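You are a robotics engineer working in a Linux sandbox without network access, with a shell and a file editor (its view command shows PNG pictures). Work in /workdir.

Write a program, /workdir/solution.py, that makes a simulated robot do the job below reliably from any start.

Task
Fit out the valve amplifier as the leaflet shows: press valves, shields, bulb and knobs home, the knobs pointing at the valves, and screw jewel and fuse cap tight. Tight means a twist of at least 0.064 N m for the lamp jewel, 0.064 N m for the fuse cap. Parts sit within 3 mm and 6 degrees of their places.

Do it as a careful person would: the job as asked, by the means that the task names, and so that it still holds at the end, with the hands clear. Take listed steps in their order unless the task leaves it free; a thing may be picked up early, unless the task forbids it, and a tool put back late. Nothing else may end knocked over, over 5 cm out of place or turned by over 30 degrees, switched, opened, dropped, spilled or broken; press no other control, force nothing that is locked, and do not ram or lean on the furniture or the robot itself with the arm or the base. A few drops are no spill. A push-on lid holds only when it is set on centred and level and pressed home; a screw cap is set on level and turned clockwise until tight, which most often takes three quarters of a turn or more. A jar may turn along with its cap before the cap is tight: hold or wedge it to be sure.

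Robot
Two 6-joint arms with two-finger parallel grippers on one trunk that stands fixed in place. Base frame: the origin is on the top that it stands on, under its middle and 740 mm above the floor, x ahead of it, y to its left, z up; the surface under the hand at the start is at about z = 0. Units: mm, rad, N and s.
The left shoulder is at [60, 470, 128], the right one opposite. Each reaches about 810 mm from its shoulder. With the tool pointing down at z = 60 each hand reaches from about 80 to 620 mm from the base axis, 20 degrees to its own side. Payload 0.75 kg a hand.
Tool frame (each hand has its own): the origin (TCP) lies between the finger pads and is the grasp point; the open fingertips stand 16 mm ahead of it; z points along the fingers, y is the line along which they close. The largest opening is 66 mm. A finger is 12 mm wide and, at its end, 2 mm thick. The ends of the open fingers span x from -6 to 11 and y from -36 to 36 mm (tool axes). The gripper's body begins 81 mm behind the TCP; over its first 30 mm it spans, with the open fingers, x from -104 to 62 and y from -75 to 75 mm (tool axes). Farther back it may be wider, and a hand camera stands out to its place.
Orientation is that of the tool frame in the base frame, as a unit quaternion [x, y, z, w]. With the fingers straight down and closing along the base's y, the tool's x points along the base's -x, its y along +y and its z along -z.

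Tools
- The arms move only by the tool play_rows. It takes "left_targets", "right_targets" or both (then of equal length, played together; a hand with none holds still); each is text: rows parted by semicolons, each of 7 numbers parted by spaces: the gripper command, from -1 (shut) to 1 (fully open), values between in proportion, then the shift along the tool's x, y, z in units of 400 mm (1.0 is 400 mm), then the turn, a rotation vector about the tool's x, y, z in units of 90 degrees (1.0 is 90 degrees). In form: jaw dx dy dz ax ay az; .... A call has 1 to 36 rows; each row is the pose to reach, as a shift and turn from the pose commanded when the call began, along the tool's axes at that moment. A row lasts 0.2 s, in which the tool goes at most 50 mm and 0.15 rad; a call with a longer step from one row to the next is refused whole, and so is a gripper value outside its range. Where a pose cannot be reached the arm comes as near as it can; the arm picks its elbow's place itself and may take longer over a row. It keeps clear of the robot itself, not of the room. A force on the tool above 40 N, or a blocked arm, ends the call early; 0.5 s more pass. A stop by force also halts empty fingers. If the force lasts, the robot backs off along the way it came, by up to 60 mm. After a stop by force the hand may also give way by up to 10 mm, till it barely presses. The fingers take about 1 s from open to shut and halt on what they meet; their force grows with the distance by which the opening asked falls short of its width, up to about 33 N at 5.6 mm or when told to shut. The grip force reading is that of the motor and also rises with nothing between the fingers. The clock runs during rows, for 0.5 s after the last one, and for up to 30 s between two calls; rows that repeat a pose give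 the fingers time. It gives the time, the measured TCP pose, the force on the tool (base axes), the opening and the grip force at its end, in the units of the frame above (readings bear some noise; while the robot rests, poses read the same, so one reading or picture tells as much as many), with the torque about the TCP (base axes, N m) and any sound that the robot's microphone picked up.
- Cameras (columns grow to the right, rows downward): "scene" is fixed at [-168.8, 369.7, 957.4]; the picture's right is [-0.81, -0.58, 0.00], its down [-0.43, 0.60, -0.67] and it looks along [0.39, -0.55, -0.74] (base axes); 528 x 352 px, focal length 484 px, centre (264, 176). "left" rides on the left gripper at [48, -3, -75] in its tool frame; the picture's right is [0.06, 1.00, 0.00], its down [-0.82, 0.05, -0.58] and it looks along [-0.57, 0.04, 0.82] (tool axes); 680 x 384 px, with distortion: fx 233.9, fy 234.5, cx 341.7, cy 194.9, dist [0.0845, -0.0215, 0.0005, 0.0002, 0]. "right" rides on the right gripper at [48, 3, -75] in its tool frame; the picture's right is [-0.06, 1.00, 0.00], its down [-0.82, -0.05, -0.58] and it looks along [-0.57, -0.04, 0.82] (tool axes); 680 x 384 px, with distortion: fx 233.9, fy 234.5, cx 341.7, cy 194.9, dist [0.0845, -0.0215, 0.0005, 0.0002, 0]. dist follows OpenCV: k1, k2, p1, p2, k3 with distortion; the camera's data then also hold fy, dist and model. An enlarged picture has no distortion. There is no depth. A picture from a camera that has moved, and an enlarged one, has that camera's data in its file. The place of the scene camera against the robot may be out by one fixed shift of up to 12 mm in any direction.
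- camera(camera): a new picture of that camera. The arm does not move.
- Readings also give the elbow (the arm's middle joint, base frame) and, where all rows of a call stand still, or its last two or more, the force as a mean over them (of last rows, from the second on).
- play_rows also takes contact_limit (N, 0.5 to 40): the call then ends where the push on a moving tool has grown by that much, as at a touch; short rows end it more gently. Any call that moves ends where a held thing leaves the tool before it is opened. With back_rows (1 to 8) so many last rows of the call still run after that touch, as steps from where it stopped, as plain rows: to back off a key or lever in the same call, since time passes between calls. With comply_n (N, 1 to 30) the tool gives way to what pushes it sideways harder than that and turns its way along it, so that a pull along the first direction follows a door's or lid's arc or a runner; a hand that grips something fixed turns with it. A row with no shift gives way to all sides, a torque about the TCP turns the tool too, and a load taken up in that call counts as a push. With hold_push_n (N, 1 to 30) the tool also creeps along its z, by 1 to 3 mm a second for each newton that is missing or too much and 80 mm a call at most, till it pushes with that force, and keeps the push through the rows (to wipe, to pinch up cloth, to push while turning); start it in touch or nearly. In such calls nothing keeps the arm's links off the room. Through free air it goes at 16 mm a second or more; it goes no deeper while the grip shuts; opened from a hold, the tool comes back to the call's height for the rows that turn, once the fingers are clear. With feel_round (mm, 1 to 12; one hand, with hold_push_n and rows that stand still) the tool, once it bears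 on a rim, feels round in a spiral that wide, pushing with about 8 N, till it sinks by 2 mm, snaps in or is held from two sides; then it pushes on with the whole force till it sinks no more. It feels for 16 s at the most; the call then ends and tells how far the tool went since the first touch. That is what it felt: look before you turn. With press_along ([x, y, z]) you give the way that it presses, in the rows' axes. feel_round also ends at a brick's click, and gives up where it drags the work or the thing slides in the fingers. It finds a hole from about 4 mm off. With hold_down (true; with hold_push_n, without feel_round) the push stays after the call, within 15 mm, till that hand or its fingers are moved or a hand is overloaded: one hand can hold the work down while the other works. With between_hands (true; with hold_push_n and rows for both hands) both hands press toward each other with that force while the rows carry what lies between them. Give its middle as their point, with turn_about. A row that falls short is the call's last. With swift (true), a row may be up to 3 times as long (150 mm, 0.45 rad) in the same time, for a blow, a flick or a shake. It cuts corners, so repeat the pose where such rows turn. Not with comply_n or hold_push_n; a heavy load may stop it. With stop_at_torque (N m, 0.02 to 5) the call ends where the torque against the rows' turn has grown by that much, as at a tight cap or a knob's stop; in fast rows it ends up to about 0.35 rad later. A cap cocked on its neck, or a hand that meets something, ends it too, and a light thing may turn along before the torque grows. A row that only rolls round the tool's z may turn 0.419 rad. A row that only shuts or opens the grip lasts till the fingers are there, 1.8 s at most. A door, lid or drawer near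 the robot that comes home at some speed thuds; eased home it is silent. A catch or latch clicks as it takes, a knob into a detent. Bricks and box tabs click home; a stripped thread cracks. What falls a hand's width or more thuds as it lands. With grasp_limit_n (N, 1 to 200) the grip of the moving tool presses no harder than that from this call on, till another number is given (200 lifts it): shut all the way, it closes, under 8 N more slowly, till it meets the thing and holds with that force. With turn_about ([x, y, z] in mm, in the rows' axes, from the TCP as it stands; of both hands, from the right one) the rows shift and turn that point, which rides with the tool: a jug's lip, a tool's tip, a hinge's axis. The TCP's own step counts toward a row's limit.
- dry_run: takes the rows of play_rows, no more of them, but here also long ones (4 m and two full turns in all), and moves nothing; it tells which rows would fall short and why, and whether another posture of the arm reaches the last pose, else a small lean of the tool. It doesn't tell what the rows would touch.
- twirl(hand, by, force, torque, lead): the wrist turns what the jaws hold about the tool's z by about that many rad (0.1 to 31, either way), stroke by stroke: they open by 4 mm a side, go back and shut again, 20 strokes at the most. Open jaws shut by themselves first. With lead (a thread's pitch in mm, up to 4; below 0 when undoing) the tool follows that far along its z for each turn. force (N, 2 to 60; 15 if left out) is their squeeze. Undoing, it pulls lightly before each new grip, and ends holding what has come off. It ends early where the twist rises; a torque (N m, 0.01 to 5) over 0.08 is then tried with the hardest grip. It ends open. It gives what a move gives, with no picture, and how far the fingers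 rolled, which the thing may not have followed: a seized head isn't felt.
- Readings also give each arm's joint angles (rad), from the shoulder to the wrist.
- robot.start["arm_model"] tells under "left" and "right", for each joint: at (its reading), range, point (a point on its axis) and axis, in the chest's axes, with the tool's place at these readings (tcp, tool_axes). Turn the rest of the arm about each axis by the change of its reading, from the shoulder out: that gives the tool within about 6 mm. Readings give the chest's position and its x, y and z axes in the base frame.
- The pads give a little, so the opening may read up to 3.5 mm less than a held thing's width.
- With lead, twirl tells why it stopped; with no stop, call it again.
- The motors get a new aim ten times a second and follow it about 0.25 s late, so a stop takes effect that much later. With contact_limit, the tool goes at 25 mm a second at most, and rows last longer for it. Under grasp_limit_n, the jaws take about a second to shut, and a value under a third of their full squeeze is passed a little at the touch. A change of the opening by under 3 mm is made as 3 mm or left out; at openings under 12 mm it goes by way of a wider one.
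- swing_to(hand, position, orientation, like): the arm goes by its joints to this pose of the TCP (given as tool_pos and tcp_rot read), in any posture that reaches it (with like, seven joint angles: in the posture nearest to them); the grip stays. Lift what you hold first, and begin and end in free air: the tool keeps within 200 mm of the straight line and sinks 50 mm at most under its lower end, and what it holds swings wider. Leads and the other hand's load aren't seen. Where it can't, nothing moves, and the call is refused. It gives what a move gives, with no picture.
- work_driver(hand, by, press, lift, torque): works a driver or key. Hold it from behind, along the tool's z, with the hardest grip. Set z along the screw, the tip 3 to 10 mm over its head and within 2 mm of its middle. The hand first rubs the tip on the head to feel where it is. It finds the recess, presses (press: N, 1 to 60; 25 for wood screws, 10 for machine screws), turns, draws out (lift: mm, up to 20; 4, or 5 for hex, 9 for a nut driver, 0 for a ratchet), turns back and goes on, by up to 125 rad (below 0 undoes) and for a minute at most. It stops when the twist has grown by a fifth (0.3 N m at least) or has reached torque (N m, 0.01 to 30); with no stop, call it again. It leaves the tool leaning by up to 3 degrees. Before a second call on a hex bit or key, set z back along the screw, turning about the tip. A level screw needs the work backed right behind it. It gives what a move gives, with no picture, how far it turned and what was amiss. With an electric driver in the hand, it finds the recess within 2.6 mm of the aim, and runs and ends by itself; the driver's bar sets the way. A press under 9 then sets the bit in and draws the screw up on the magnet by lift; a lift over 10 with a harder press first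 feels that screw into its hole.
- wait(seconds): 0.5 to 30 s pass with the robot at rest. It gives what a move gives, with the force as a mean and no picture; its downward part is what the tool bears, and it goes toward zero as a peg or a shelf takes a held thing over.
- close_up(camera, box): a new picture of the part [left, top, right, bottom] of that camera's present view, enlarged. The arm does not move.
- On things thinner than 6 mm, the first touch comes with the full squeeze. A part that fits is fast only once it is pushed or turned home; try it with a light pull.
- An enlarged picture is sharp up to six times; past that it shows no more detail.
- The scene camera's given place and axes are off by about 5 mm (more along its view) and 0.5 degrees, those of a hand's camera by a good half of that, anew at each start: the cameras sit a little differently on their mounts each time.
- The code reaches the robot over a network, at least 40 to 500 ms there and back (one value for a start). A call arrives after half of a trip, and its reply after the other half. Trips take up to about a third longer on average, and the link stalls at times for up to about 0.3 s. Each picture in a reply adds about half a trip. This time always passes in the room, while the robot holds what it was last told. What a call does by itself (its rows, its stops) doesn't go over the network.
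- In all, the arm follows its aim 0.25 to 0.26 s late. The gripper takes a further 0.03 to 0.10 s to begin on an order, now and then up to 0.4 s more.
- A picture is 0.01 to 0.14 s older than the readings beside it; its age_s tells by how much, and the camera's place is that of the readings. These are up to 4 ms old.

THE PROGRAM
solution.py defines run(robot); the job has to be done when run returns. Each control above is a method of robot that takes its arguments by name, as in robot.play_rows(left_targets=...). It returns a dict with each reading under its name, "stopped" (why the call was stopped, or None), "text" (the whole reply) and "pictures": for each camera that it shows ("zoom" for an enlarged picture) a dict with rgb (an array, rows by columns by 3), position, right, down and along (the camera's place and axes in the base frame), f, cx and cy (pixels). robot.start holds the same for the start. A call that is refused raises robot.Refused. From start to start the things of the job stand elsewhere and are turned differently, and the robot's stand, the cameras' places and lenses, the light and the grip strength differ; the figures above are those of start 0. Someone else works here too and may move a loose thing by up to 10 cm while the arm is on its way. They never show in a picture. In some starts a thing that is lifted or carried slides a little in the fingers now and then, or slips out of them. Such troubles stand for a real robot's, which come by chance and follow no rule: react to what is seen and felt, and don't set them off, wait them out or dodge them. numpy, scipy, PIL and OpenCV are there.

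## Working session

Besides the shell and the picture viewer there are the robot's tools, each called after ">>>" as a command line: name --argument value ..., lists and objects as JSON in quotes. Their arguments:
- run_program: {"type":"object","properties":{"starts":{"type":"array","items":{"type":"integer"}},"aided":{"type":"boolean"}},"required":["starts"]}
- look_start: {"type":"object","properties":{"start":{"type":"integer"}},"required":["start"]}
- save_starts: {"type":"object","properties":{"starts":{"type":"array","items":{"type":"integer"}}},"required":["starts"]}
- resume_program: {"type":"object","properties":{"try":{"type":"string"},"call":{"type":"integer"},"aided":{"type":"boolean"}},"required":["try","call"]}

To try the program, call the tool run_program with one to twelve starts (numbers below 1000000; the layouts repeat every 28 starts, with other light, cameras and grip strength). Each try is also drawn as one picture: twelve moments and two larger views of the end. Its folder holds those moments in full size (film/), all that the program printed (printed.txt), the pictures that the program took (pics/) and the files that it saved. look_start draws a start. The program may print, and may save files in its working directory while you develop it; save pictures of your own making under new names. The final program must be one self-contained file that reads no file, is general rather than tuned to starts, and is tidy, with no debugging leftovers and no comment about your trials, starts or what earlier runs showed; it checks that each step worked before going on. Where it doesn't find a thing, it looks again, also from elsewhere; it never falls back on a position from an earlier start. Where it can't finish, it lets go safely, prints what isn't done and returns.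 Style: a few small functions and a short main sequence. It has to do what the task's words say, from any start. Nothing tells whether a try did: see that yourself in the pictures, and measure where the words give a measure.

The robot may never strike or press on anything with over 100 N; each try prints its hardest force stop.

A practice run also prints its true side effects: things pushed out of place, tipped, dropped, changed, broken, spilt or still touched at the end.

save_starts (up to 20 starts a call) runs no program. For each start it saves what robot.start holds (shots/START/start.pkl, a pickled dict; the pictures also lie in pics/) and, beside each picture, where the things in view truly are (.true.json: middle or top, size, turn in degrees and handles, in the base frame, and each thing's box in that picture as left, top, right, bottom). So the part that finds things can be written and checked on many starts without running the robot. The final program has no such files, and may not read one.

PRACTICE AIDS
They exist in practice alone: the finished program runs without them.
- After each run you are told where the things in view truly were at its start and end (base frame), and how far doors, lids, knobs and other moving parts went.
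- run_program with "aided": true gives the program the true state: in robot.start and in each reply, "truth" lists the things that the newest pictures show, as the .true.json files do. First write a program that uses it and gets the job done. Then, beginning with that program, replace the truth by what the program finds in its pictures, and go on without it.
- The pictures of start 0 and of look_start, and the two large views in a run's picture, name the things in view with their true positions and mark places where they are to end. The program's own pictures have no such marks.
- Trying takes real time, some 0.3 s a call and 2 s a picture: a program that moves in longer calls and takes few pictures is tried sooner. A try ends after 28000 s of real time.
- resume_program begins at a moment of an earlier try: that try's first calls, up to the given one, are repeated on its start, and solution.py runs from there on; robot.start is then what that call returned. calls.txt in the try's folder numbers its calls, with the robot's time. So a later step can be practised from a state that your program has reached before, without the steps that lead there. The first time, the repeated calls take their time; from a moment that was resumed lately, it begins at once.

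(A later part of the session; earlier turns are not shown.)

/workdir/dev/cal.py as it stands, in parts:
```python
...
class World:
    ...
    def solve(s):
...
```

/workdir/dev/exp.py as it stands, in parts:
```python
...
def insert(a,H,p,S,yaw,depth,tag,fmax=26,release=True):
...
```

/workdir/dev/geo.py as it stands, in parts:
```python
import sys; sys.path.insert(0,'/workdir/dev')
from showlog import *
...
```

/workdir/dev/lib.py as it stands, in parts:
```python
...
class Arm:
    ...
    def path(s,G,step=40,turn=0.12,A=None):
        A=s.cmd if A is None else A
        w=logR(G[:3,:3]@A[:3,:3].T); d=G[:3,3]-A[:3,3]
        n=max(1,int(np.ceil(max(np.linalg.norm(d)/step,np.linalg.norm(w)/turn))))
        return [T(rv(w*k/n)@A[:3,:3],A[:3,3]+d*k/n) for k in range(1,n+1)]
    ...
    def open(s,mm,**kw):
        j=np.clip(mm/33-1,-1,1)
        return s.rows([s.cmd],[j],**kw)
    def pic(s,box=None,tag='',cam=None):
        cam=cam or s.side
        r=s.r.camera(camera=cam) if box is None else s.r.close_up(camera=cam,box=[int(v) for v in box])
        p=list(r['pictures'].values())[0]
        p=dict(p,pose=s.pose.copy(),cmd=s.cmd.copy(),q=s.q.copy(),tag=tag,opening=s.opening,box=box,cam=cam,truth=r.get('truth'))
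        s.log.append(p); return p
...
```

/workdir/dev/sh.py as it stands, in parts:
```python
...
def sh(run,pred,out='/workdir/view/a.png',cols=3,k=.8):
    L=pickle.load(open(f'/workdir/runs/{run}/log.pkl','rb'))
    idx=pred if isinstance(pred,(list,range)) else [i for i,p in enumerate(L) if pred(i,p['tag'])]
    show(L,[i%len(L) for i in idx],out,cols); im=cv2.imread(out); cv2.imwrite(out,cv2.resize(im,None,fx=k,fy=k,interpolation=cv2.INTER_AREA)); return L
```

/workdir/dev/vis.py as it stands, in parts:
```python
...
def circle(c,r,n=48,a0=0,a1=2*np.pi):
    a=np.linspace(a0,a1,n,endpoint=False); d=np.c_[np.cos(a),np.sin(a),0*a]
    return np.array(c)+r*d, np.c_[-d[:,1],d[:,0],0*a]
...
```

```bash
mkdir -p /workdir/src; cd /workdir/src; cat > a_base.py <<'E'
"""Fits out the valve amplifier with the right arm and its hand camera.

Lengths are in mm. Places are given in the chassis frame: its origin lies on the chassis top in the
row of sockets, x runs from the front panel to the valves, y along the row and z up. A stance is
(x, y, z, yaw, pitch): where the working point of the hand is, and how the hand is turned and leans
outward, in degrees.
"""
from dataclasses import dataclass

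import cv2
import numpy as np
from numpy.linalg import inv, norm
from scipy.optimize import least_squares
from scipy.spatial.transform import Rotation


class Trouble(Exception):
    """A step that could not be done."""


# ---------------------------------------------------------------- geometry

def pose_of(turn=(0, 0, 0), shift=(0, 0, 0)):
    """The 4x4 pose with this rotation vector and translation."""
    pose = np.eye(4)
    pose[:3, :3], pose[:3, 3] = cv2.Rodrigues(np.array(turn, float))[0], shift
    return pose


def pose_from_axes(axes, position):
    return pose_of(Rotation.from_matrix(np.transpose(axes)).as_rotvec(), position)


def turn_of(pose):
    return Rotation.from_matrix(pose[:3, :3]).as_rotvec()


def apply(pose, points):
    return np.asarray(points, float) @ pose[:3, :3].T + pose[:3, 3]


def heading(vector):
    return np.degrees(np.arctan2(vector[1], vector[0]))


def wrap(degrees):
    return (degrees + 180) % 360 - 180


def upright(position, yaw=0):
    return pose_of((0, 0, np.radians(yaw)), position)


def tool_pose(stance, tip):
    """The pose of the tool whose point tip is at the stance."""
    lean = pose_of((0, np.radians(180 - stance[4]), 0))
    return upright(stance[:3], stance[3]) @ lean @ pose_of(shift=-np.asarray(tip))


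def raised(stance, height):
    return stance + np.array([0, 0, height, 0, 0])


E
cat > b_models.py <<'E'
# ---------------------------------------------------------------- what things look like
# An edge list has one row for each point: place, tangent (the inside lies to its left) and the
# weights on red, green and blue by which the inside exceeds the outside.

LIGHT, DARK = np.full(3, 1 / 3), np.full(3, -1 / 3)
RED, CREAM, BRASS = np.array([0.6, -1, 0]), np.array([1, 0, -0.3]), np.array([0.5, 0.7, -1])
SILVER, BROWN, STEEL = np.array([0, 0, 1]), np.array([0, -0.5, -0.5]), np.array([-1.5, -1.5, 3])

TABLE = -51.5
SMALL_SOCKETS = [(0, 126), (0, 80), (0, 34)]
LARGE_SOCKETS = [(0, -18), (0, -70), (0, -124)]
SHAFTS = [(-56.1, y) for y in (128, 84, 40, -4, -48)]
PILOT, FUSE_HOLDER = (-56.1, -91), (-56.1, -133)


def arc(centre, radius, count, colour, first=0, last=360):
    angles = np.radians(np.linspace(first, last, count, endpoint=False))
    cos, sin, flat = np.cos(angles), np.sin(angles), np.zeros(count)
    return np.c_[centre + radius * np.c_[cos, sin, flat], -sin, cos, flat, np.tile(colour, (count, 1))]


def line(start, end, count, colour):
    way = np.subtract(end, start)
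    points = start + (np.arange(count)[:, None] + 0.5) / count * way
    return np.c_[points, np.tile(np.r_[way / norm(way), colour], (count, 1))]


def chassis_edges():
    """Socket rims and flanges, the red panel, the shafts with their marks and the lamp holder."""
    edges = [arc((*PILOT, 11), 9.6, 24, LIGHT)]
    for sockets, height, rim, flange in ((SMALL_SOCKETS, 9.4, 10.65, 15.6), (LARGE_SOCKETS, 15.4, 16.05, 20.15)):
        for socket in sockets:
            edges += [arc((*socket, height), rim, 40, LIGHT), arc((*socket, 0.8), flange, 16, STEEL, 90, 270)]
    panel = [(-29.1, -151.7, 0), (-29.1, 151.7, 0), (-78.8, 151.7, 0), (-78.8, -151.7, 0)]
    edges += [line(panel[k - 1], panel[k], (20, 100)[k % 2], RED) for k in range(4)]
    for x, y in SHAFTS:
        edges += [arc((x, y, 12.5), 3, 8, BRASS, -90, 90),
                  line((-36, y + 0.4, 0), (-31, y + 0.4, 0), 5, DARK),
                  line((-31, y - 0.4, 0), (-36, y - 0.4, 0), 5, DARK)]
    return np.concatenate(edges)


def finger_edges(opening):
    """The outer side, the end and the inner side of both fingers, in the tool frame."""
    sides = [((16.12, 19.6, -23.77), (8.52, 4.4, 12.52), 24), ((7.79, -0.09, 16), (0.6, -0.14, 16), 4),
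             ((-2.43, 0.1, 12.71), (-22.04, 5.67, -39.89), 30)]
    finger = np.concatenate([line(*side, DARK) for side in sides])
    finger[:, 1] += opening / 2
    return np.r_[finger, finger * (1, -1, 1, -1, 1, -1, 1, 1, 1)]


def lathe(*profile):
    """The points of a convex round solid, from (height, radius) pairs."""
    return np.concatenate([arc((0, 0, z), radius, 36, LIGHT)[:, :3] for z, radius in profile])


def prism(half_plan, *heights):
    """The points of a convex solid that is mirrored about its x axis."""
    return np.array([(x, side * y, z) for x, y in half_plan for side in (1, -1) for z in heights], float)


@dataclass(eq=False)
class Kind:
    """A kind of part. Its own frame has the origin in the middle of its foot."""
    name: str
    places: list     # where on the chassis the parts go
    lookout: tuple   # the stance from which its stock is seen
    foot: float      # height of the foot over the table while it is in stock
    radius: float
    height: float
    grasp: float     # height of the fingertips over the foot
    width: float     # the opening that a good grip reads
    entry: float     # height of the foot when it first meets its place
    home: float      # height of the foot when it is home
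    fixing: str      # "snap", "drop" or "screw"
    solids: list     # (points, colour) from the top down; one with no colour only hides the rest
    pointed: bool = False


OVER_TRAY, OVER_BOARD, OVER_KNOBS = (-75, 135, 200, 90, 25), (5, -135, 250, -90, 18), (-205, -5, 240, 0, 5)

KINDS = [
    Kind("small valve", SMALL_SOCKETS, OVER_TRAY, 13, 10.5, 59, 20, 19.2, 9.4, 0.7, "snap", [
        (lathe((47.5, 10.2), (53, 9), (56, 6), (57, 2)), SILVER), (lathe((40, 9.2)), SILVER),
        (lathe((21, 7), (40, 7)), None), (lathe((18.5, 9.2)), SILVER), (lathe((7, 7.5)), DARK)]),
    Kind("shield", SMALL_SOCKETS, OVER_BOARD, 8, 12.5, 63, 41, 23.8, 60, 0, "snap", [
        (lathe((63, 6.9)), DARK), (lathe((63, 12.5)), SILVER)]),
    Kind("power valve", LARGE_SOCKETS[:2], OVER_TRAY, 6, 16, 86, 45, 27.6, 15.4, 0, "snap", [
        (lathe((75, 14.5), (81.5, 12.6), (86, 4)), SILVER), (lathe((43, 11), (70, 13.6)), None),
        (lathe((41.5, 13.6)), SILVER), (lathe((14, 16), (32, 16)), DARK)]),
    Kind("rectifier", LARGE_SOCKETS[2:], OVER_TRAY, 6, 18.5, 101, 58, 35.4, 15.4, 0, "snap", [
        (lathe((92, 13.5), (98, 11.2), (101, 4)), SILVER), (lathe((43, 11), (86, 13)), None),
        (lathe((41.5, 13.6)), SILVER), (lathe((14, 16), (32, 16)), BROWN)]),
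    Kind("bulb", [PILOT], OVER_BOARD, 8, 5, 27, 16, 8.7, 11, -1.5, "snap", [
        (lathe((15.5, 4.5), (17.5, 5), (24, 5), (27, 2.9)), SILVER), (lathe((12, 5.8)), BROWN)]),
    Kind("jewel", [PILOT], OVER_BOARD, 8, 10.3, 24, 10, 19.8, 12.7, 9.5, "screw", [
        (lathe((17, 9), (19, 9), (23, 5.2), (24, 1)), RED)]),
    Kind("fuse", [FUSE_HOLDER], OVER_BOARD, 8, 3.1, 32, 22, 5.1, 17, -1.8, "drop", [
        (lathe((26, 3.1), (31.4, 3.1), (32, 2.5)), None), (lathe((14, 2.9), (31.4, 3.1), (32, 2.5)), SILVER)]),
    Kind("fuse cap", [FUSE_HOLDER], OVER_BOARD, 8, 9.5, 18, 8, 17.7, 30, 14, "screw", [
        (lathe((0, 9.3), (18, 9.5)), DARK)]),
    Kind("knob", SHAFTS, OVER_KNOBS, 0, 19, 16, 6, 9.5, 12.5, 3, "snap", [
        (prism([(1, 0.5), (17.4, 0.5)], 16), DARK),
        (prism([(-12.7, 4), (-1, 5.4), (3, 5.3), (18.7, 1.1)], 1, 15.5), CREAM),
        (lathe((0, 10), (4.2, 10)), CREAM)], pointed=True),
]


E
cat > c_vision.py <<'E'
# ---------------------------------------------------------------- seeing

class Picture:
    """A picture from the hand camera. Points are given to it in the camera's frame."""

    def __init__(self, shot, joints, opening):
        self.colours = cv2.GaussianBlur(shot["rgb"].astype(np.float32), (0, 0), 0.7)
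        self.focal = np.array([shot["f"], shot.get("fy", shot["f"])])
        self.centre = np.array([shot["cx"], shot["cy"]]) - 0.5
        self.distortion = shot.get("dist", (0, 0))[:2]
        self.joints, self.opening = joints, opening
        self.camera = np.eye(4)

    def project(self, points):
        flat = points[..., :2] / np.maximum(points[..., 2:], 1)
        squared = np.minimum(flat[..., :1] ** 2 + flat[..., 1:] ** 2, 2.8)
        bend = 1 + self.distortion[0] * squared + self.distortion[1] * squared ** 2
        return flat * bend * self.focal + self.centre

    def sample(self, pixels):
        """Colours at a 2-D array of pixels; NaN where nothing can be seen."""
        return cv2.remap(self.colours, pixels.astype(np.float32), None, cv2.INTER_LINEAR, borderValue=[np.nan] * 3)

    def hide(self, points):
        hull = cv2.convexHull(self.project(points).astype(np.int32))
        cv2.fillConvexPoly(self.colours, hull, [np.nan] * 3)

    def trace(self, edges, pose):
        """The pixels of the edges of a thing at this pose, and their outward normals."""
        pixels = self.project(apply(pose, edges[:, :3]))
        along = self.project(apply(pose, edges[:, :3] + 0.05 * edges[:, 3:6])) - pixels
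        return pixels, np.c_[-along[:, 1], along[:, 0]] / (norm(along, axis=1)[:, None] + 1e-12)

    def steps(self, edges, pose, reach, least):
        """The strongest colour step within reach pixels across each edge point, where there is one."""
        pixels, normals = self.trace(edges, pose)
        offsets = np.arange(-reach - 1.5, reach + 1.51, 0.5)
        across = pixels[:, None] + offsets[:, None] * normals[:, None]
        along = (normals[:, ::-1] * (1, -1))[:, None]
        colours = sum(self.sample(across + k * along) for k in (-1.2, 0, 1.2)) / 3
        profile = np.einsum("nsc,nc->ns", colours, edges[:, 6:])
        drop = profile[:, :-4] - profile[:, 4:]
        best = np.clip(np.nan_to_num(drop).argmax(1), 1, drop.shape[1] - 2)
        before, peak, after = (drop[np.arange(len(best)), best + k] for k in (-1, 0, 1))
        fraction = np.clip(0.5 * (before - after) / np.minimum(before - 2 * peak + after, -1e-6), -1, 1)
        found = (peak > least) & (peak >= before) & (peak >= after)
        spots = pixels + (offsets[best + 2] + fraction / 2)[:, None] * normals
        return edges[found, :3], spots[found], normals[found]

    def outline(self, kind, pose, count):
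        """The visible outline of a part at this pose, as an edge list."""
        edges, covers = [], []
        for points, colour in kind.solids:
            pixels = self.project(apply(pose, points)).astype(np.float32)
            hull = cv2.convexHull(pixels, clockwise=True, returnPoints=False)[:, 0]
            if colour is not None:
                ring = np.r_[hull, hull[0]]
                run = np.r_[0, np.cumsum(norm(np.diff(pixels[ring], axis=0), axis=1))]
                at = (np.arange(count) + 0.5) / count * run[-1]
                side = np.searchsorted(run, at) - 1
                way = points[ring[side + 1]] - points[ring[side]]
                places = points[ring[side]] + way * ((at - run[side]) / np.diff(run)[side])[:, None]
                seen = [all(cv2.pointPolygonTest(cover, tuple(pixel), True) < -1 for cover in covers)
                        for pixel in self.project(apply(pose, places))]
                edges.append(np.c_[places, way / norm(way, axis=1)[:, None], np.tile(colour, (count, 1))][seen])
            covers.append(pixels[hull])
        return np.concatenate(edges)

    def likeness(self, kind, pose, shifts=((0, 0, 0),), slack=0.0):
        """How well (up to 1) a part shows at each shift from this pose, give or take slack mm."""
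        pose = inv(self.camera) @ pose
        edges = self.outline(kind, pose, 32)
        gap = max(1.5, slack * self.focal[0] / max(pose[2, 3], 1)) * self.trace(edges, pose)[1]
        pixels = self.project(apply(pose, edges[:, :3]) + (shifts @ self.camera[:3, :3])[:, None])
        inside, outside = self.sample(pixels - gap), self.sample(pixels + gap)
        contrast = np.einsum("snc,nc->sn", (inside - outside) / (inside + outside + 20), edges[:, 6:])
        return np.nan_to_num(np.clip(contrast / 0.1, -1, 1)).mean(1)


def fit(views, place, spread, reaches, least=8):
    """Finds the parameters for which a thing at place(parameters) lies on the edges in the pictures.

    views are pairs of a picture and a function that gives the edge list for a pose; spread is the
    parameters' prior spread about zero. Returns them, their covariance and how many points agree.
    """
    spread = np.array(spread, float)
    values = np.zeros(len(spread))
    for reach in reaches:
        poses = [place(values + change) for change in np.r_[[0 * spread], np.diag(1e-3 * spread)]]
        errors = []
        for picture, shape in views:
            points, spots, normals = picture.steps(shape(poses[0]), poses[0], reach, least)
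            errors.append([((picture.project(apply(pose, points)) - spots) * normals).sum(1) for pose in poses])
        errors = np.concatenate(errors, axis=1)
        error, slope = errors[0], (errors[1:] - errors[0]).T / 1e-3
        step, scale = np.zeros(len(spread)), max(reach / 3, 0.4)
        for soft in (1.5, 1.5, 1, 1, 1, 1):
            weight = 1 / (1 + ((error + slope @ step) / (scale * soft)) ** 2) ** 2 / (2 * scale) ** 2
            normal = slope.T @ (weight[:, None] * slope) + np.eye(len(spread))
            step = -np.linalg.solve(normal, slope.T @ (weight * error) + values / spread)
        values = values + step * spread
    return values, inv(normal) * np.outer(spread, spread), np.sum(np.abs(error + slope @ step) < 0.7)


def grid(*spans):
    """All combinations of the values from -extent to extent, for each (extent, step)."""
    axes = [step * np.arange(-round(extent / step), round(extent / step) + 1) for extent, step in spans]
    return np.stack(np.meshgrid(*axes, indexing="ij"), -1).reshape(-1, len(axes))


def search(picture, kind, pose, shifts, turns, slack):
    """The best match among these shifts and turns from the pose: (likeness, pose)."""
    turns = turns if kind.pointed else [0]
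    scores = np.array([picture.likeness(kind, pose @ upright((0, 0, 0), turn), shifts, slack) for turn in turns])
    turn, shift = np.unravel_index(scores.argmax(), scores.shape)
    return scores.max(), pose_of(shift=shifts[shift]) @ pose @ upright((0, 0, 0), turns[turn])


def refine(picture, kind, pose, spread):
    """Fits a part from near this pose; spread is in mm along x, y and z. Returns (likeness, pose)."""
    def moved(values):
        return pose_of(shift=values[:3]) @ pose @ upright((0, 0, 0), values[3] * kind.pointed)

    to_camera = inv(picture.camera)
    pixel = picture.focal[0] / (to_camera @ pose)[2, 3]
    reaches = np.maximum(pixel * np.array([1.5, 1, 0.6, 0.4, 0.3]), 1.2)
    views = [(picture, lambda seen: picture.outline(kind, seen, 64))]
    best = moved(fit(views, lambda values: to_camera @ moved(values), (*spread, 10), reaches)[0])
    return picture.likeness(kind, best, slack=0.4)[0], best


def sightings(picture, kind, foot):
    """Parts of this kind anywhere on the table in view, the likeliest first: (likeness, pose)."""
    cells = grid((330, 30), (420, 30), (0, 1)) + (-45, 0, TABLE + foot)
    pixels = picture.project(apply(inv(picture.camera), cells))
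    in_view = (np.abs(pixels - (340, 192)) < (360, 212)).all(1)
    on_chassis = (np.abs(cells[:, :2]) < (70, 145)).all(1)
    shifts = grid((15, 2.5), (15, 2.5), (0, 1))
    rough = [search(picture, kind, upright(cell), shifts, range(0, 360, 30), 1.8) for cell in cells[in_view & ~on_chassis]]
    found = []
    for _, pose in sorted(rough, key=lambda match: -match[0])[:4 * len(kind.places) + 4]:
        pose = search(picture, kind, pose, grid((4, 1), (4, 1), (0, 1)), range(-30, 211, 15), 1)[1]
        found.append(refine(picture, kind, pose, (3, 3, 0.5)))
    return distinct(found)


def distinct(matches):
    """The matches in order of likeness, with only the best one at each place."""
    kept = []
    for match in sorted(matches, key=lambda match: -match[0]):
        if all(norm(match[1][:2, 3] - other[1][:2, 3]) > 18 for other in kept):
            kept.append(match)
    return kept


def red_panel(picture):
    """The rough pose of the chassis, from its red panel seen in plan."""
    plan = grid((300, 2), (400, 2), (0, 1)) + (380, -220, -TABLE)
    pixels = picture.project(apply(inv(picture.camera), plan)).reshape(301, 401, 2)
    red, green, blue = picture.sample(pixels).transpose(2, 0, 1)
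    mask = ((red > 1.45 * green + 3) & (green < 1.3 * blue + 3)).astype(np.float32)
    matches = []
    for yaw in range(-40, 41, 2):
        local = apply(upright((0, 0, 0), -yaw), grid((170, 2), (170, 2), (0, 1)))
        beyond = (np.abs(local[:, :2]) - (25, 152)).max(1).reshape(171, 171)
        panel, border = beyond < 0, (beyond > 0) & (beyond < 14)
        score = cv2.filter2D(mask, -1, panel / panel.sum() - border / border.sum(), borderType=cv2.BORDER_CONSTANT)
        matches.append((score.max(), upright(plan[score.argmax()], yaw) @ pose_of(shift=(54, 0, 0))))
    return max(matches, key=lambda match: match[0])


E
cat > d_arm.py <<'E'
# ---------------------------------------------------------------- the arm

JOINTS = [0, 1, 3, 4, 5, 6]                        # the readings that belong to real joints
STIFFNESS = np.array([70, 270, 270, 55, 120, 20])  # N m a radian
FINGERTIPS = np.array([3.0, 0, 16])
FINGER = np.array([(-1.2, -0.3, 16), (7.8, -0.3, 16), (-1.2, 3, 16), (7.8, 3, 16),
                   (-26, 6.7, -50), (18.2, 6.7, -34), (18.2, 24, -34), (-26, 30, -50)])
TOOL = pose_of(shift=(0, -0.3, -1.2))


class Kinematics:
    def __init__(self, start):
        model = start["arm_model"]["right"]
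        chest = pose_from_axes(start["chest axes"], start["chest position"])
        axes = np.array(model["axis"])[JOINTS] @ chest[:3, :3].T
        self.axes = axes / norm(axes, axis=1)[:, None]
        self.points = apply(chest, np.array(model["point"])[JOINTS])
        self.at, self.limits = np.array(model["at"])[JOINTS], np.array(model["range"])[JOINTS]
        self.tool = chest @ pose_from_axes(model["tool_axes"], model["tcp"])

    def forward(self, joints):
        """The tool's pose and Jacobian."""
        pose, axes, points = np.eye(4), [], []
        for axis, point, angle in zip(self.axes, self.points, joints - self.at):
            axes.append(pose[:3, :3] @ axis)
            points.append(apply(pose, point))
            pose = pose @ pose_of(axis * angle, point) @ pose_of(shift=-point)
        pose = pose @ self.tool
        return pose, np.r_[np.cross(axes, pose[:3, 3] - points).T, np.transpose(axes)]

    def inverse(self, goal, joints):
        """The joint angles near these that put the tool at the goal."""
        for _ in range(60):
            pose, jacobian = self.forward(joints)
            error = np.r_[goal[:3, 3] - pose[:3, 3], 200 * turn_of(goal @ inv(pose))]
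            if norm(error) < 0.01:
                break
            jacobian[3:] *= 200
            step = np.linalg.solve(jacobian.T @ jacobian + 25 * np.eye(6), jacobian.T @ error)
            joints = np.clip(joints + step * min(1, 0.4 / np.abs(step).max()), *self.limits.T)
        return joints


class Arm:
    """The right arm, moved by where it truly is rather than by where it reads."""

    def __init__(self, robot):
        self.robot, self.kinematics = robot, Kinematics(robot.start)
        self.chassis = np.eye(4)       # the chassis frame in the base frame
        self.offsets = np.zeros(6)     # true joint angles less their readings
        self.tip, self.jaw = FINGERTIPS, 1.0
        self.sense = np.zeros(6)       # the way that each joint turned last
        self.read(robot.start)
        self.forget_goal()
        self.lens = robot.start["pictures"]["right"]
        self.read_mount = self.mount = inv(self.reading) @ self.camera_reading(self.lens)

    @staticmethod
    def camera_reading(shot):
        return pose_from_axes([shot["right"], shot["down"], shot["along"]], shot["position"])

    def read(self, reply):
        self.reading = pose_of(Rotation.from_quat(reply["right_tcp_rot"]).as_rotvec(), reply["right_tool_pos"])
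        self.joints = self.kinematics.inverse(self.reading, np.array(reply["right_joint angles"])[JOINTS])
        self.opening, self.stopped = reply["right_opening"], reply.get("stopped")
        self.force, self.twist = reply["right_contact_force"][2], reply["right_torque"][2]

    def forget_goal(self):
        self.command, self.goal, self.trim, self.push = self.reading, self.stance(), np.zeros(3), 0

    def tool(self, joints):
        """The tool's true pose at these joint readings."""
        return inv(self.chassis) @ self.kinematics.forward(joints + self.offsets)[0] @ TOOL

    def stance(self):
        tool = self.tool(self.joints)
        yaw = self.unwound(heading(tool[:3, 1]) - 90, tool[:3, 3])
        return np.r_[apply(tool, self.tip), yaw, np.degrees(np.arctan2(-tool[2, 0], -tool[2, 2]))]

    def shoulder(self):
        return apply(inv(self.chassis), self.kinematics.points[1])

    def unwound(self, yaw, position):
        """The same yaw within half a turn of the way that the arm points at this position."""
        way = heading(position[:3] - self.shoulder())
        return way + wrap(yaw - way)

    def work_at(self, tip):
        """Makes this point of the tool frame the one that stances refer to."""
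        self.goal = np.r_[apply(tool_pose(self.goal, self.tip), tip), self.goal[3:]]
        self.tip = np.array(tip, float)

    def play(self, poses, **options):
        """Plays tool poses, as they read, and returns the robot's words."""
        words = ""
        for first in range(0, len(poses), 36):
            batch = poses[first:first + 36]
            steps = [inv(self.command) @ pose for pose in batch]
            rows = [np.r_[self.jaw, step[:3, 3] / 400, turn_of(step) / (np.pi / 2)] for step in steps]
            text = ";".join(" ".join(f"{value:.5f}" for value in row) for row in rows)
            reply = self.robot.play_rows(right_targets=text, **options)
            self.read(reply)
            self.command, words = batch[-1], words + reply["text"]
            if self.stopped:
                self.forget_goal()
                break
        return words

    def grip(self, opening):
        self.jaw = np.clip(opening / 33 - 1, -1, 1)
        self.play([self.command])

    def aim(self, joints, push):
        """The pose to command so that the soft joints come to these readings and push down."""
        tool, jacobian = self.kinematics.forward(joints)
        lag_forward = np.array([-1, 2.5, 0, -1.5, -3, -2]) / 1000
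        lag_back = np.array([1, -0.088 * jacobian[2, 1] - 8.6, 18, 1.5, 3, 2]) / 1000
        lag = (lag_forward + lag_back) / 2 + self.sense * (lag_forward - lag_back) / 2
        lever = (jacobian[2] + np.cross(jacobian[3:].T, tool[:3, :3] @ self.tip)[:, 2]) / 1000
        return self.kinematics.forward(joints - lag - lever * push / STIFFNESS)[0]

    def move(self, goal, step=30, push=0, rest=0, **options):
        """Goes straight to a stance in rows of step mm, to end pushing down with push newtons."""
        def joints_for(stance, near):
            pose = self.chassis @ tool_pose(stance, self.tip) @ inv(TOOL)
            return self.kinematics.inverse(pose, near + self.offsets) - self.offsets

        goal = np.array(goal, float)
        way = goal - self.goal
        count = int(np.ceil(max(norm(way[:3]) / step, norm(way[3:]) / 6, abs(push - self.push) / 5, 1)))
        joints, poses = joints_for(self.goal, self.joints), [self.command]
        for share in np.arange(1, count + 1) / count:
            joints, before = joints_for(self.goal + share * way, joints), joints
            self.sense = np.clip(self.sense + (joints - before) / 0.001, -1, 1)
            trim = pose_of(shift=self.chassis[:3, :3] @ self.trim)
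            poses += rows_between(poses[-1], trim @ self.aim(joints, self.push + share * (push - self.push)))
        self.goal, self.push = goal, push
        return self.play(poses[1:] + poses[-1:] * rest, **options)

    def travel(self, goal):
        """Rises clear of everything and goes over a stance."""
        self.trim = np.zeros(3)
        if self.goal[2] < CLEAR - 5:
            self.move(raised(self.goal, CLEAR - self.goal[2]))
        self.move(raised(np.array(goal, float), max(0, CLEAR - goal[2])))

    def lower(self, goal, *heights):
        """Comes down through these heights over a stance, trimming away the error at each."""
        for height in heights:
            self.move(raised(goal, height), step=15)
            self.trim = self.trim + (raised(goal, height) - self.stance())[:3] * (0.7, 0.7, 0.5)

    def look(self, box=None):
        """A picture of the whole view or of a box in it, with the fingers left in."""
        if box is None:
            shot = self.robot.camera(camera="right")["pictures"]["right"]
        else:
            shot = self.robot.close_up(camera="right", box=[int(edge) for edge in box])["pictures"]["zoom"]
        joints = self.kinematics.inverse(self.camera_reading(shot) @ inv(self.read_mount), self.joints)
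        picture = Picture(shot, joints, self.opening)
        picture.camera = self.tool(joints) @ self.mount
        return picture

    def look_past_fingers(self, box):
        picture = self.look(box)
        for side in (1, -1):
            picture.hide(apply(inv(self.mount), (FINGER + (0, self.opening / 2, 0)) * (1, side, 1)))
        return picture

    def look_at(self, kind, pose, margin):
        """An enlarged picture of a part at this pose and of margin mm around it."""
        corners = grid(*[(kind.radius + margin,) * 2] * 2, (kind.height / 2,) * 2) + (0, 0, kind.height / 2)
        corners = apply(inv(self.tool(self.joints) @ self.mount) @ pose, corners)
        pixels = Picture(self.lens, self.joints, self.opening).project(corners)
        half = np.array([680, 384]) * np.clip(np.max(np.ptp(pixels, axis=0) / (1360, 768)), 0.1, 0.5)
        middle = np.clip((pixels.min(0) + pixels.max(0)) / 2, half, (680, 384) - half)
        return self.look_past_fingers(np.r_[middle - half, middle + half])


CLEAR = 120  # the height at which the hand and what it holds pass over everything


def rows_between(start, end):
    """Poses from start to end, no farther apart than a row can go."""
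    turn, shift = turn_of(end @ inv(start)), end[:3, 3] - start[:3, 3]
    count = int(max(norm(shift) / 46, norm(turn) / 0.14)) + 1
    return [pose_of(turn * share, start[:3, 3] + shift * share) @ pose_of(turn_of(start))
            for share in np.arange(1, count + 1) / count]


E
cat > e_cal.py <<'E'
# ---------------------------------------------------------------- calibration

def find_mount(arm):
    """Finds where the camera sits on the hand, from the dark fingers against the wall."""
    arm.move((266, -527, 287, -50, 35), rest=1)
    views = []
    for opening in (66, 22, 44):
        arm.grip(opening)
        views.append((arm.look(), lambda _, edges=finger_edges(arm.opening): edges))
    arm.grip(66)

    def mount(values):
        return pose_of(values[:3], arm.read_mount[:3, 3] + values[3:]) @ pose_of(turn_of(arm.read_mount))

    values, _, agree = fit(views, lambda values: inv(mount(values)), [0.006] * 3 + [5] * 3, (30, 25, 20, 12, 6, 3, 2, 1.2), 15)
    if agree < 120:
        raise Trouble("the fingers were not found in the hand camera")
    arm.mount = mount(values)


def find_chassis(arm):
    """Finds the chassis roughly and returns the picture that showed it."""
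    for x, y in ((330, -240), (260, -200), (380, -300)):
        arm.move((x, y, 314, 0, 0), rest=1)
        picture = arm.look()
        score, chassis = red_panel(picture)
        if score > 0.3:
            arm.chassis = chassis
            arm.forget_goal()
            return picture
    raise Trouble("the chassis was not found")


def calibrate(arm):
    """Finds the chassis and the joints' offsets together, from views of the chassis from all round."""
    find_mount(arm)
    picture = find_chassis(arm)
    chassis, mount, edges, sights = arm.chassis, arm.mount, chassis_edges(), []
    spread = np.array([0.1, 20, 20, 10, 0.002, 0.01, 0.01, 0.05, 0.03, 0.05] + [0.003] * 3 + [0.3] * 3)
    pivot = pose_of(shift=(0, 0, 100))

    def misfit(scaled):
        values = scaled * spread
        arm.chassis = chassis @ pose_of((0, 0, values[0]), values[1:4])
        arm.offsets, arm.mount = values[4:10], mount @ pose_of(values[10:13], values[13:])
        errors = [(weight, inv(arm.tool(joints) @ arm.mount @ pivot) @ seen) for joints, seen, weight in sights]
        return np.concatenate([scaled] + [weight @ np.r_[turn_of(error), error[:3, 3]] for weight, error in errors])

    scaled = np.zeros(len(spread))
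    for stance in (None, (-25, -70, 134, -45, 0), (-142, -60, 116, 0, 30), (-77, -34, 115, 60, 25),
                   (-20, 30, 134, 80, 0), (-30, 70, 94, 10, 0), (-30, -60, 94, 0, 0)):
        if stance:
            arm.move(stance, rest=1)
            picture = arm.look()
        expected = inv(arm.tool(picture.joints) @ arm.mount @ pivot)

        def place(values):
            return pivot @ pose_of(values[:3], values[3:]) @ expected

        doubt = [0.06] * 3 + [9] * 3 if len(sights) < 4 else [0.02] * 3 + [3] * 3
        reaches = (14, 10, 7, 5, 3, 2, 1.5, 1.2)[bool(sights):]
        values, covariance, agree = fit([(picture, lambda _: edges)], place, doubt, reaches)
        if agree >= 60:
            weight = np.linalg.cholesky(inv(2 * covariance + np.diag([0.0008] * 3 + [0.15] * 3) ** 2)).T
            sights.append((picture.joints, inv(place(values)) @ pivot, weight))
            scaled = least_squares(misfit, scaled, loss="soft_l1", f_scale=2, max_nfev=8).x
            misfit(scaled)
            arm.goal = arm.stance()
    if len(sights) < 5:
        raise Trouble("the chassis was not seen well enough to work on it")


E
cat > /workdir/dev/build.py <<'E'
import glob
def build():
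    s=''.join(open(f).read() for f in sorted(glob.glob('/workdir/src/[a-z]_*.py'))).rstrip()+'\n'
    open('/workdir/dev/sol.py','w').write(s); return s
if __name__=='__main__': print(build().count('\n'),'lines')
E
cat > /workdir/dev/hook.py <<'E'
"""dev only: logs pictures and state"""
import sys,pickle,time,os,numpy as np,cv2
sys.path.insert(0,'/workdir/dev')
import sol
np.set_printoptions(precision=2,suppress=True,linewidth=170)
LOG=[]; S=dict(n=0,tag='',truth={},time=0)
class Proxy:
    def __init__(s,r): s.r=r; s.start=r.start; s.Refused=r.Refused; s.last=r.start
    def __getattr__(s,name):
        def f(**k):
            r=getattr(s.r,name)(**k); S['n']+=1
            if name in('camera','close_up'): S['shot']=list(r['pictures'].values())[0]; S['truthnow']=r.get('truth')
            else:
                s.last=r; S['time']=r['time_s']
                for l in r['text'].split('\n'):
                    if l.startswith('heard') or 'heard:' in l: print('   ',S['n'],l[:150])
                if r.get('stopped'): print('    STOP',S['n'],r['stopped'][:170])
            return r
        return f
_look=sol.Arm.look
def look(a,box=None):
    p=_look(a,box); sh=dict(S['shot']); sh['jpg']=cv2.imencode('.png',sh.pop('rgb'))[1]
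    p.rec=dict(shot=sh,joints=p.joints,opening=p.opening,camera=p.camera,mount=a.mount,chassis=a.chassis,tag=S['tag'],truth=S['truthnow'],n=S['n'],box=box,marks=[],goal=a.goal.copy())
    LOG.append(p.rec); return p
sol.Arm.look=look
def save(): pickle.dump(LOG,open('log.pkl','wb'))
def load(run): return pickle.load(open(f'/workdir/runs/{run}/log.pkl','rb'))
def rgb(r): return cv2.imdecode(r['shot']['jpg'],1)
def pic(r,hide=True,s=sol):
    p=s.Picture(dict(r['shot'],rgb=rgb(r)),r['joints'],r['opening']); p.camera=r['camera']; p.rec=r
    if hide:
        for side in (1,-1): p.hide(s.apply(np.linalg.inv(r['mount']),(s.FINGER+(0,r['opening']/2,0))*(1,side,1)))
    return p
def draw(p,items,k=1,gain=1.3,mask=True):
    im=np.clip(rgb(p.rec)[...,::-1]*gain,0,255).astype(np.uint8)
    if mask: im[np.isnan(p.colours[...,0])]+=np.array([40,0,40],np.uint8)
    im=cv2.resize(im,None,fx=k,fy=k,interpolation=cv2.INTER_CUBIC)
    for kind,pose,txt in items:
        P=np.linalg.inv(p.camera)@pose; uv=(p.trace(p.outline(kind,P,40),P)[0]+.5)*k-.5
        for u,v in uv:
            if abs(u)<1e4 and abs(v)<1e4: cv2.circle(im,(int(u*8+.5),int(v*8+.5)),6,(0,255,0),-1,cv2.LINE_AA,3)
        if txt: cv2.putText(im,txt,(int(np.clip(uv[:,0].max(),0,im.shape[1]-110)),int(np.clip(uv[:,1].mean(),12,im.shape[0]-3))),0,.45,(0,255,255),1)
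    return im
def mont(ims,cols):
    h=max(i.shape[0] for i in ims); w=max(i.shape[1] for i in ims); M=np.zeros(((len(ims)+cols-1)//cols*h,cols*w,3),np.uint8)
    for i,im in enumerate(ims): M[i//cols*h:i//cols*h+im.shape[0],i%cols*w:i%cols*w+im.shape[1]]=im
    return M
KIND={k.name:k for k in sol.KINDS}
TRUE={'small valve':'small valve','valve shield':'shield','power valve':'power valve','rectifier valve':'rectifier','pilot bulb':'bulb','lamp jewel':'jewel','glass fuse':'fuse','fuse cap':'fuse cap','pointer knob':'knob'}
E
cd /workdir; python dev/build.py; cat > solution.py <<'E'
import sys; sys.path.insert(0,'/workdir/dev')
from hook import *
from sol import *
def run(robot):
    try:
        t=time.time(); a=Arm(Proxy(robot)); calibrate(a)
        print('dq',np.degrees(a.offsets),'W',a.chassis[:3,3],heading(a.chassis[:3,0]).round(2),'M',a.mount[:3,3],round(time.time()-t))
        for l in (OVER_BOARD,OVER_KNOBS,OVER_TRAY):
            S['tag']='lookout'; a.travel(l); a.move(l,rest=1); a.look((170,0,510,192)); a.look()
    finally: save()
E
```

```text
602 lines
```

>>> run_program --starts '[0]' --aided true

```text
start 0: the program ran to its end; ended at 47 s after 35 calls; force stops 0; side effects: none; picture: runs/023_start0/film.png
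truly, at the start (base frame, mm): glass fuse middle [365.0, -450.0, 24.0], turned -72.0 degrees; small valve middle [212.0, -6.0, 43.0], turned -86.0 degrees; valve shield middle [277.0, -535.0, 40.0], turned -72.0 degrees; small valve middle [297.0, 0.0, 43.0], turned -86.0 degrees; valve shield middle [353.0, -511.0, 40.0], turned -72.0 degrees; small valve middle [382.0, 6.0, 43.0], turned -86.0 degrees; valve shield middle [429.0, -486.0, 40.0], turned -72.0 degrees; power valve middle [209.0, 48.0, 49.0], turned -86.0 degrees; power valve middle [293.0, 54.0, 49.0], turned -86.0 degrees; rectifier valve middle [378.0, 60.0, 57.0], turned -86.0 degrees; pilot bulb middle [251.0, -487.0, 21.0], turned -72.0 degrees; lamp jewel middle [308.0, -469.0, 20.0], turned -72.0 degrees; fuse cap middle [422.0, -431.0, 17.0], turned -72.0 degrees; pointer knob middle [166.0, -122.0, 8.0], turned -55.0 degrees; pointer knob middle [279.0, -182.0, 8.0], turned -154.0 degrees; pointer knob middle [184.0, -200.0, 8.0], turned -115.0 degrees
truly, at the end (base frame, mm): small valve middle [212.0, -6.0, 43.0], turned -86.0 degrees; valve shield middle [277.0, -535.0, 40.0], turned -72.0 degrees; small valve middle [297.0, 0.0, 43.0], turned -86.0 degrees; valve shield middle [353.0, -511.0, 40.0], turned -72.0 degrees; small valve middle [382.0, 6.0, 43.0], turned -86.0 degrees; valve shield middle [429.0, -486.0, 40.0], turned -72.0 degrees; power valve middle [209.0, 48.0, 49.0], turned -86.0 degrees; power valve middle [293.0, 54.0, 49.0], turned -86.0 degrees; rectifier valve middle [378.0, 60.0, 57.0], turned -86.0 degrees; lamp jewel middle [308.0, -469.0, 20.0], turned -72.0 degrees; fuse cap middle [422.0, -431.0, 17.0], turned -72.0 degrees; pointer knob middle [166.0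, -122.0, 8.0], turned -55.0 degrees; pointer knob middle [279.0, -182.0, 8.0], turned -154.0 degrees; pointer knob middle [184.0, -200.0, 8.0], turned -115.0 degrees; pointer knob middle [244.0, -266.0, 8.0], turned -53.0 degrees; pointer knob middle [161.0, -278.0, 8.0], turned -96.0 degrees
dq [-0.   -0.15  0.11 -0.36  1.04 -3.05] W [ 374.16 -210.77   51.36] -0.1 M [ 51.78   2.59 -77.69] 43
```

```bash
cd /workdir; python - <<'E'
import sys; sys.path.insert(0,'dev')
from hook import *
L=load('023_start0')
cv2.imwrite('view/a.png',mont([draw(pic(r),[]) for r in L[-6::2]+L[-5::2]],3))
E
```

```text
(no output)
```

View /workdir/view/a.png

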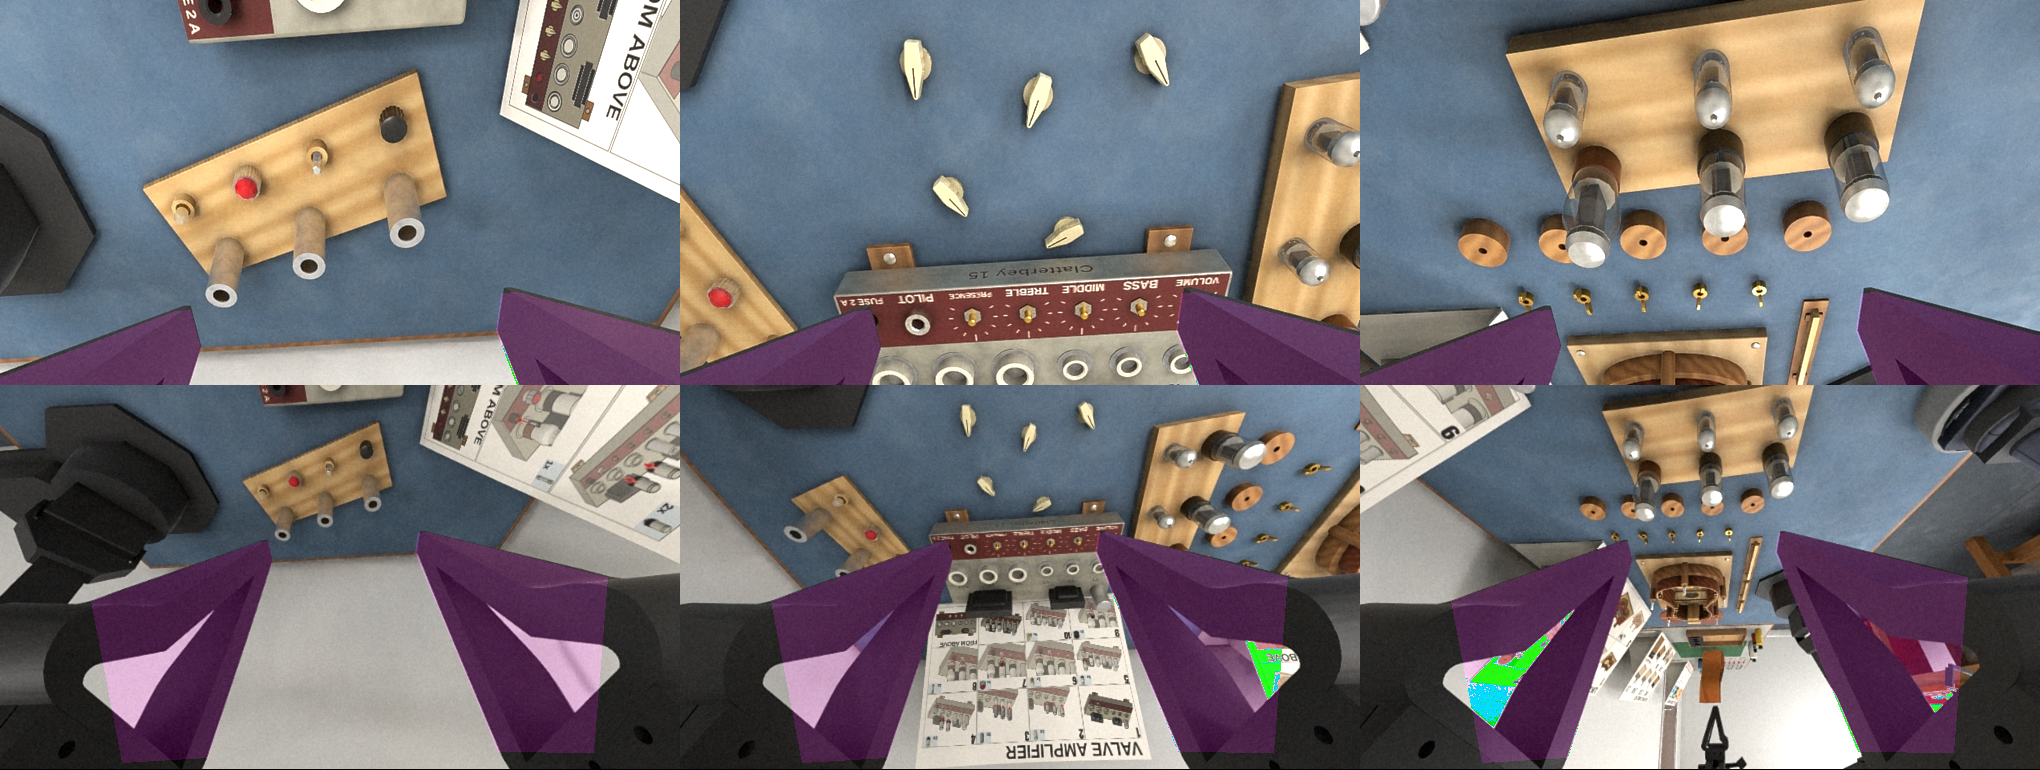

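```bash
cd /workdir; sed -i 's/(-75, 135, 200, 90, 25)/(-70, 105, 210, 90, 25)/' src/b_models.py; sed -i 's/(-1.2, 3, 16), (7.8, 3, 16),/(-1.2, 3.5, 16), (8.3, 3.5, 16),/; s/(18.2, 24, -34)/(19, 25, -34)/' src/d_arm.py; python dev/build.py; sed -i 's/; a.look()$//' solution.py
```

```text
602 lines
```

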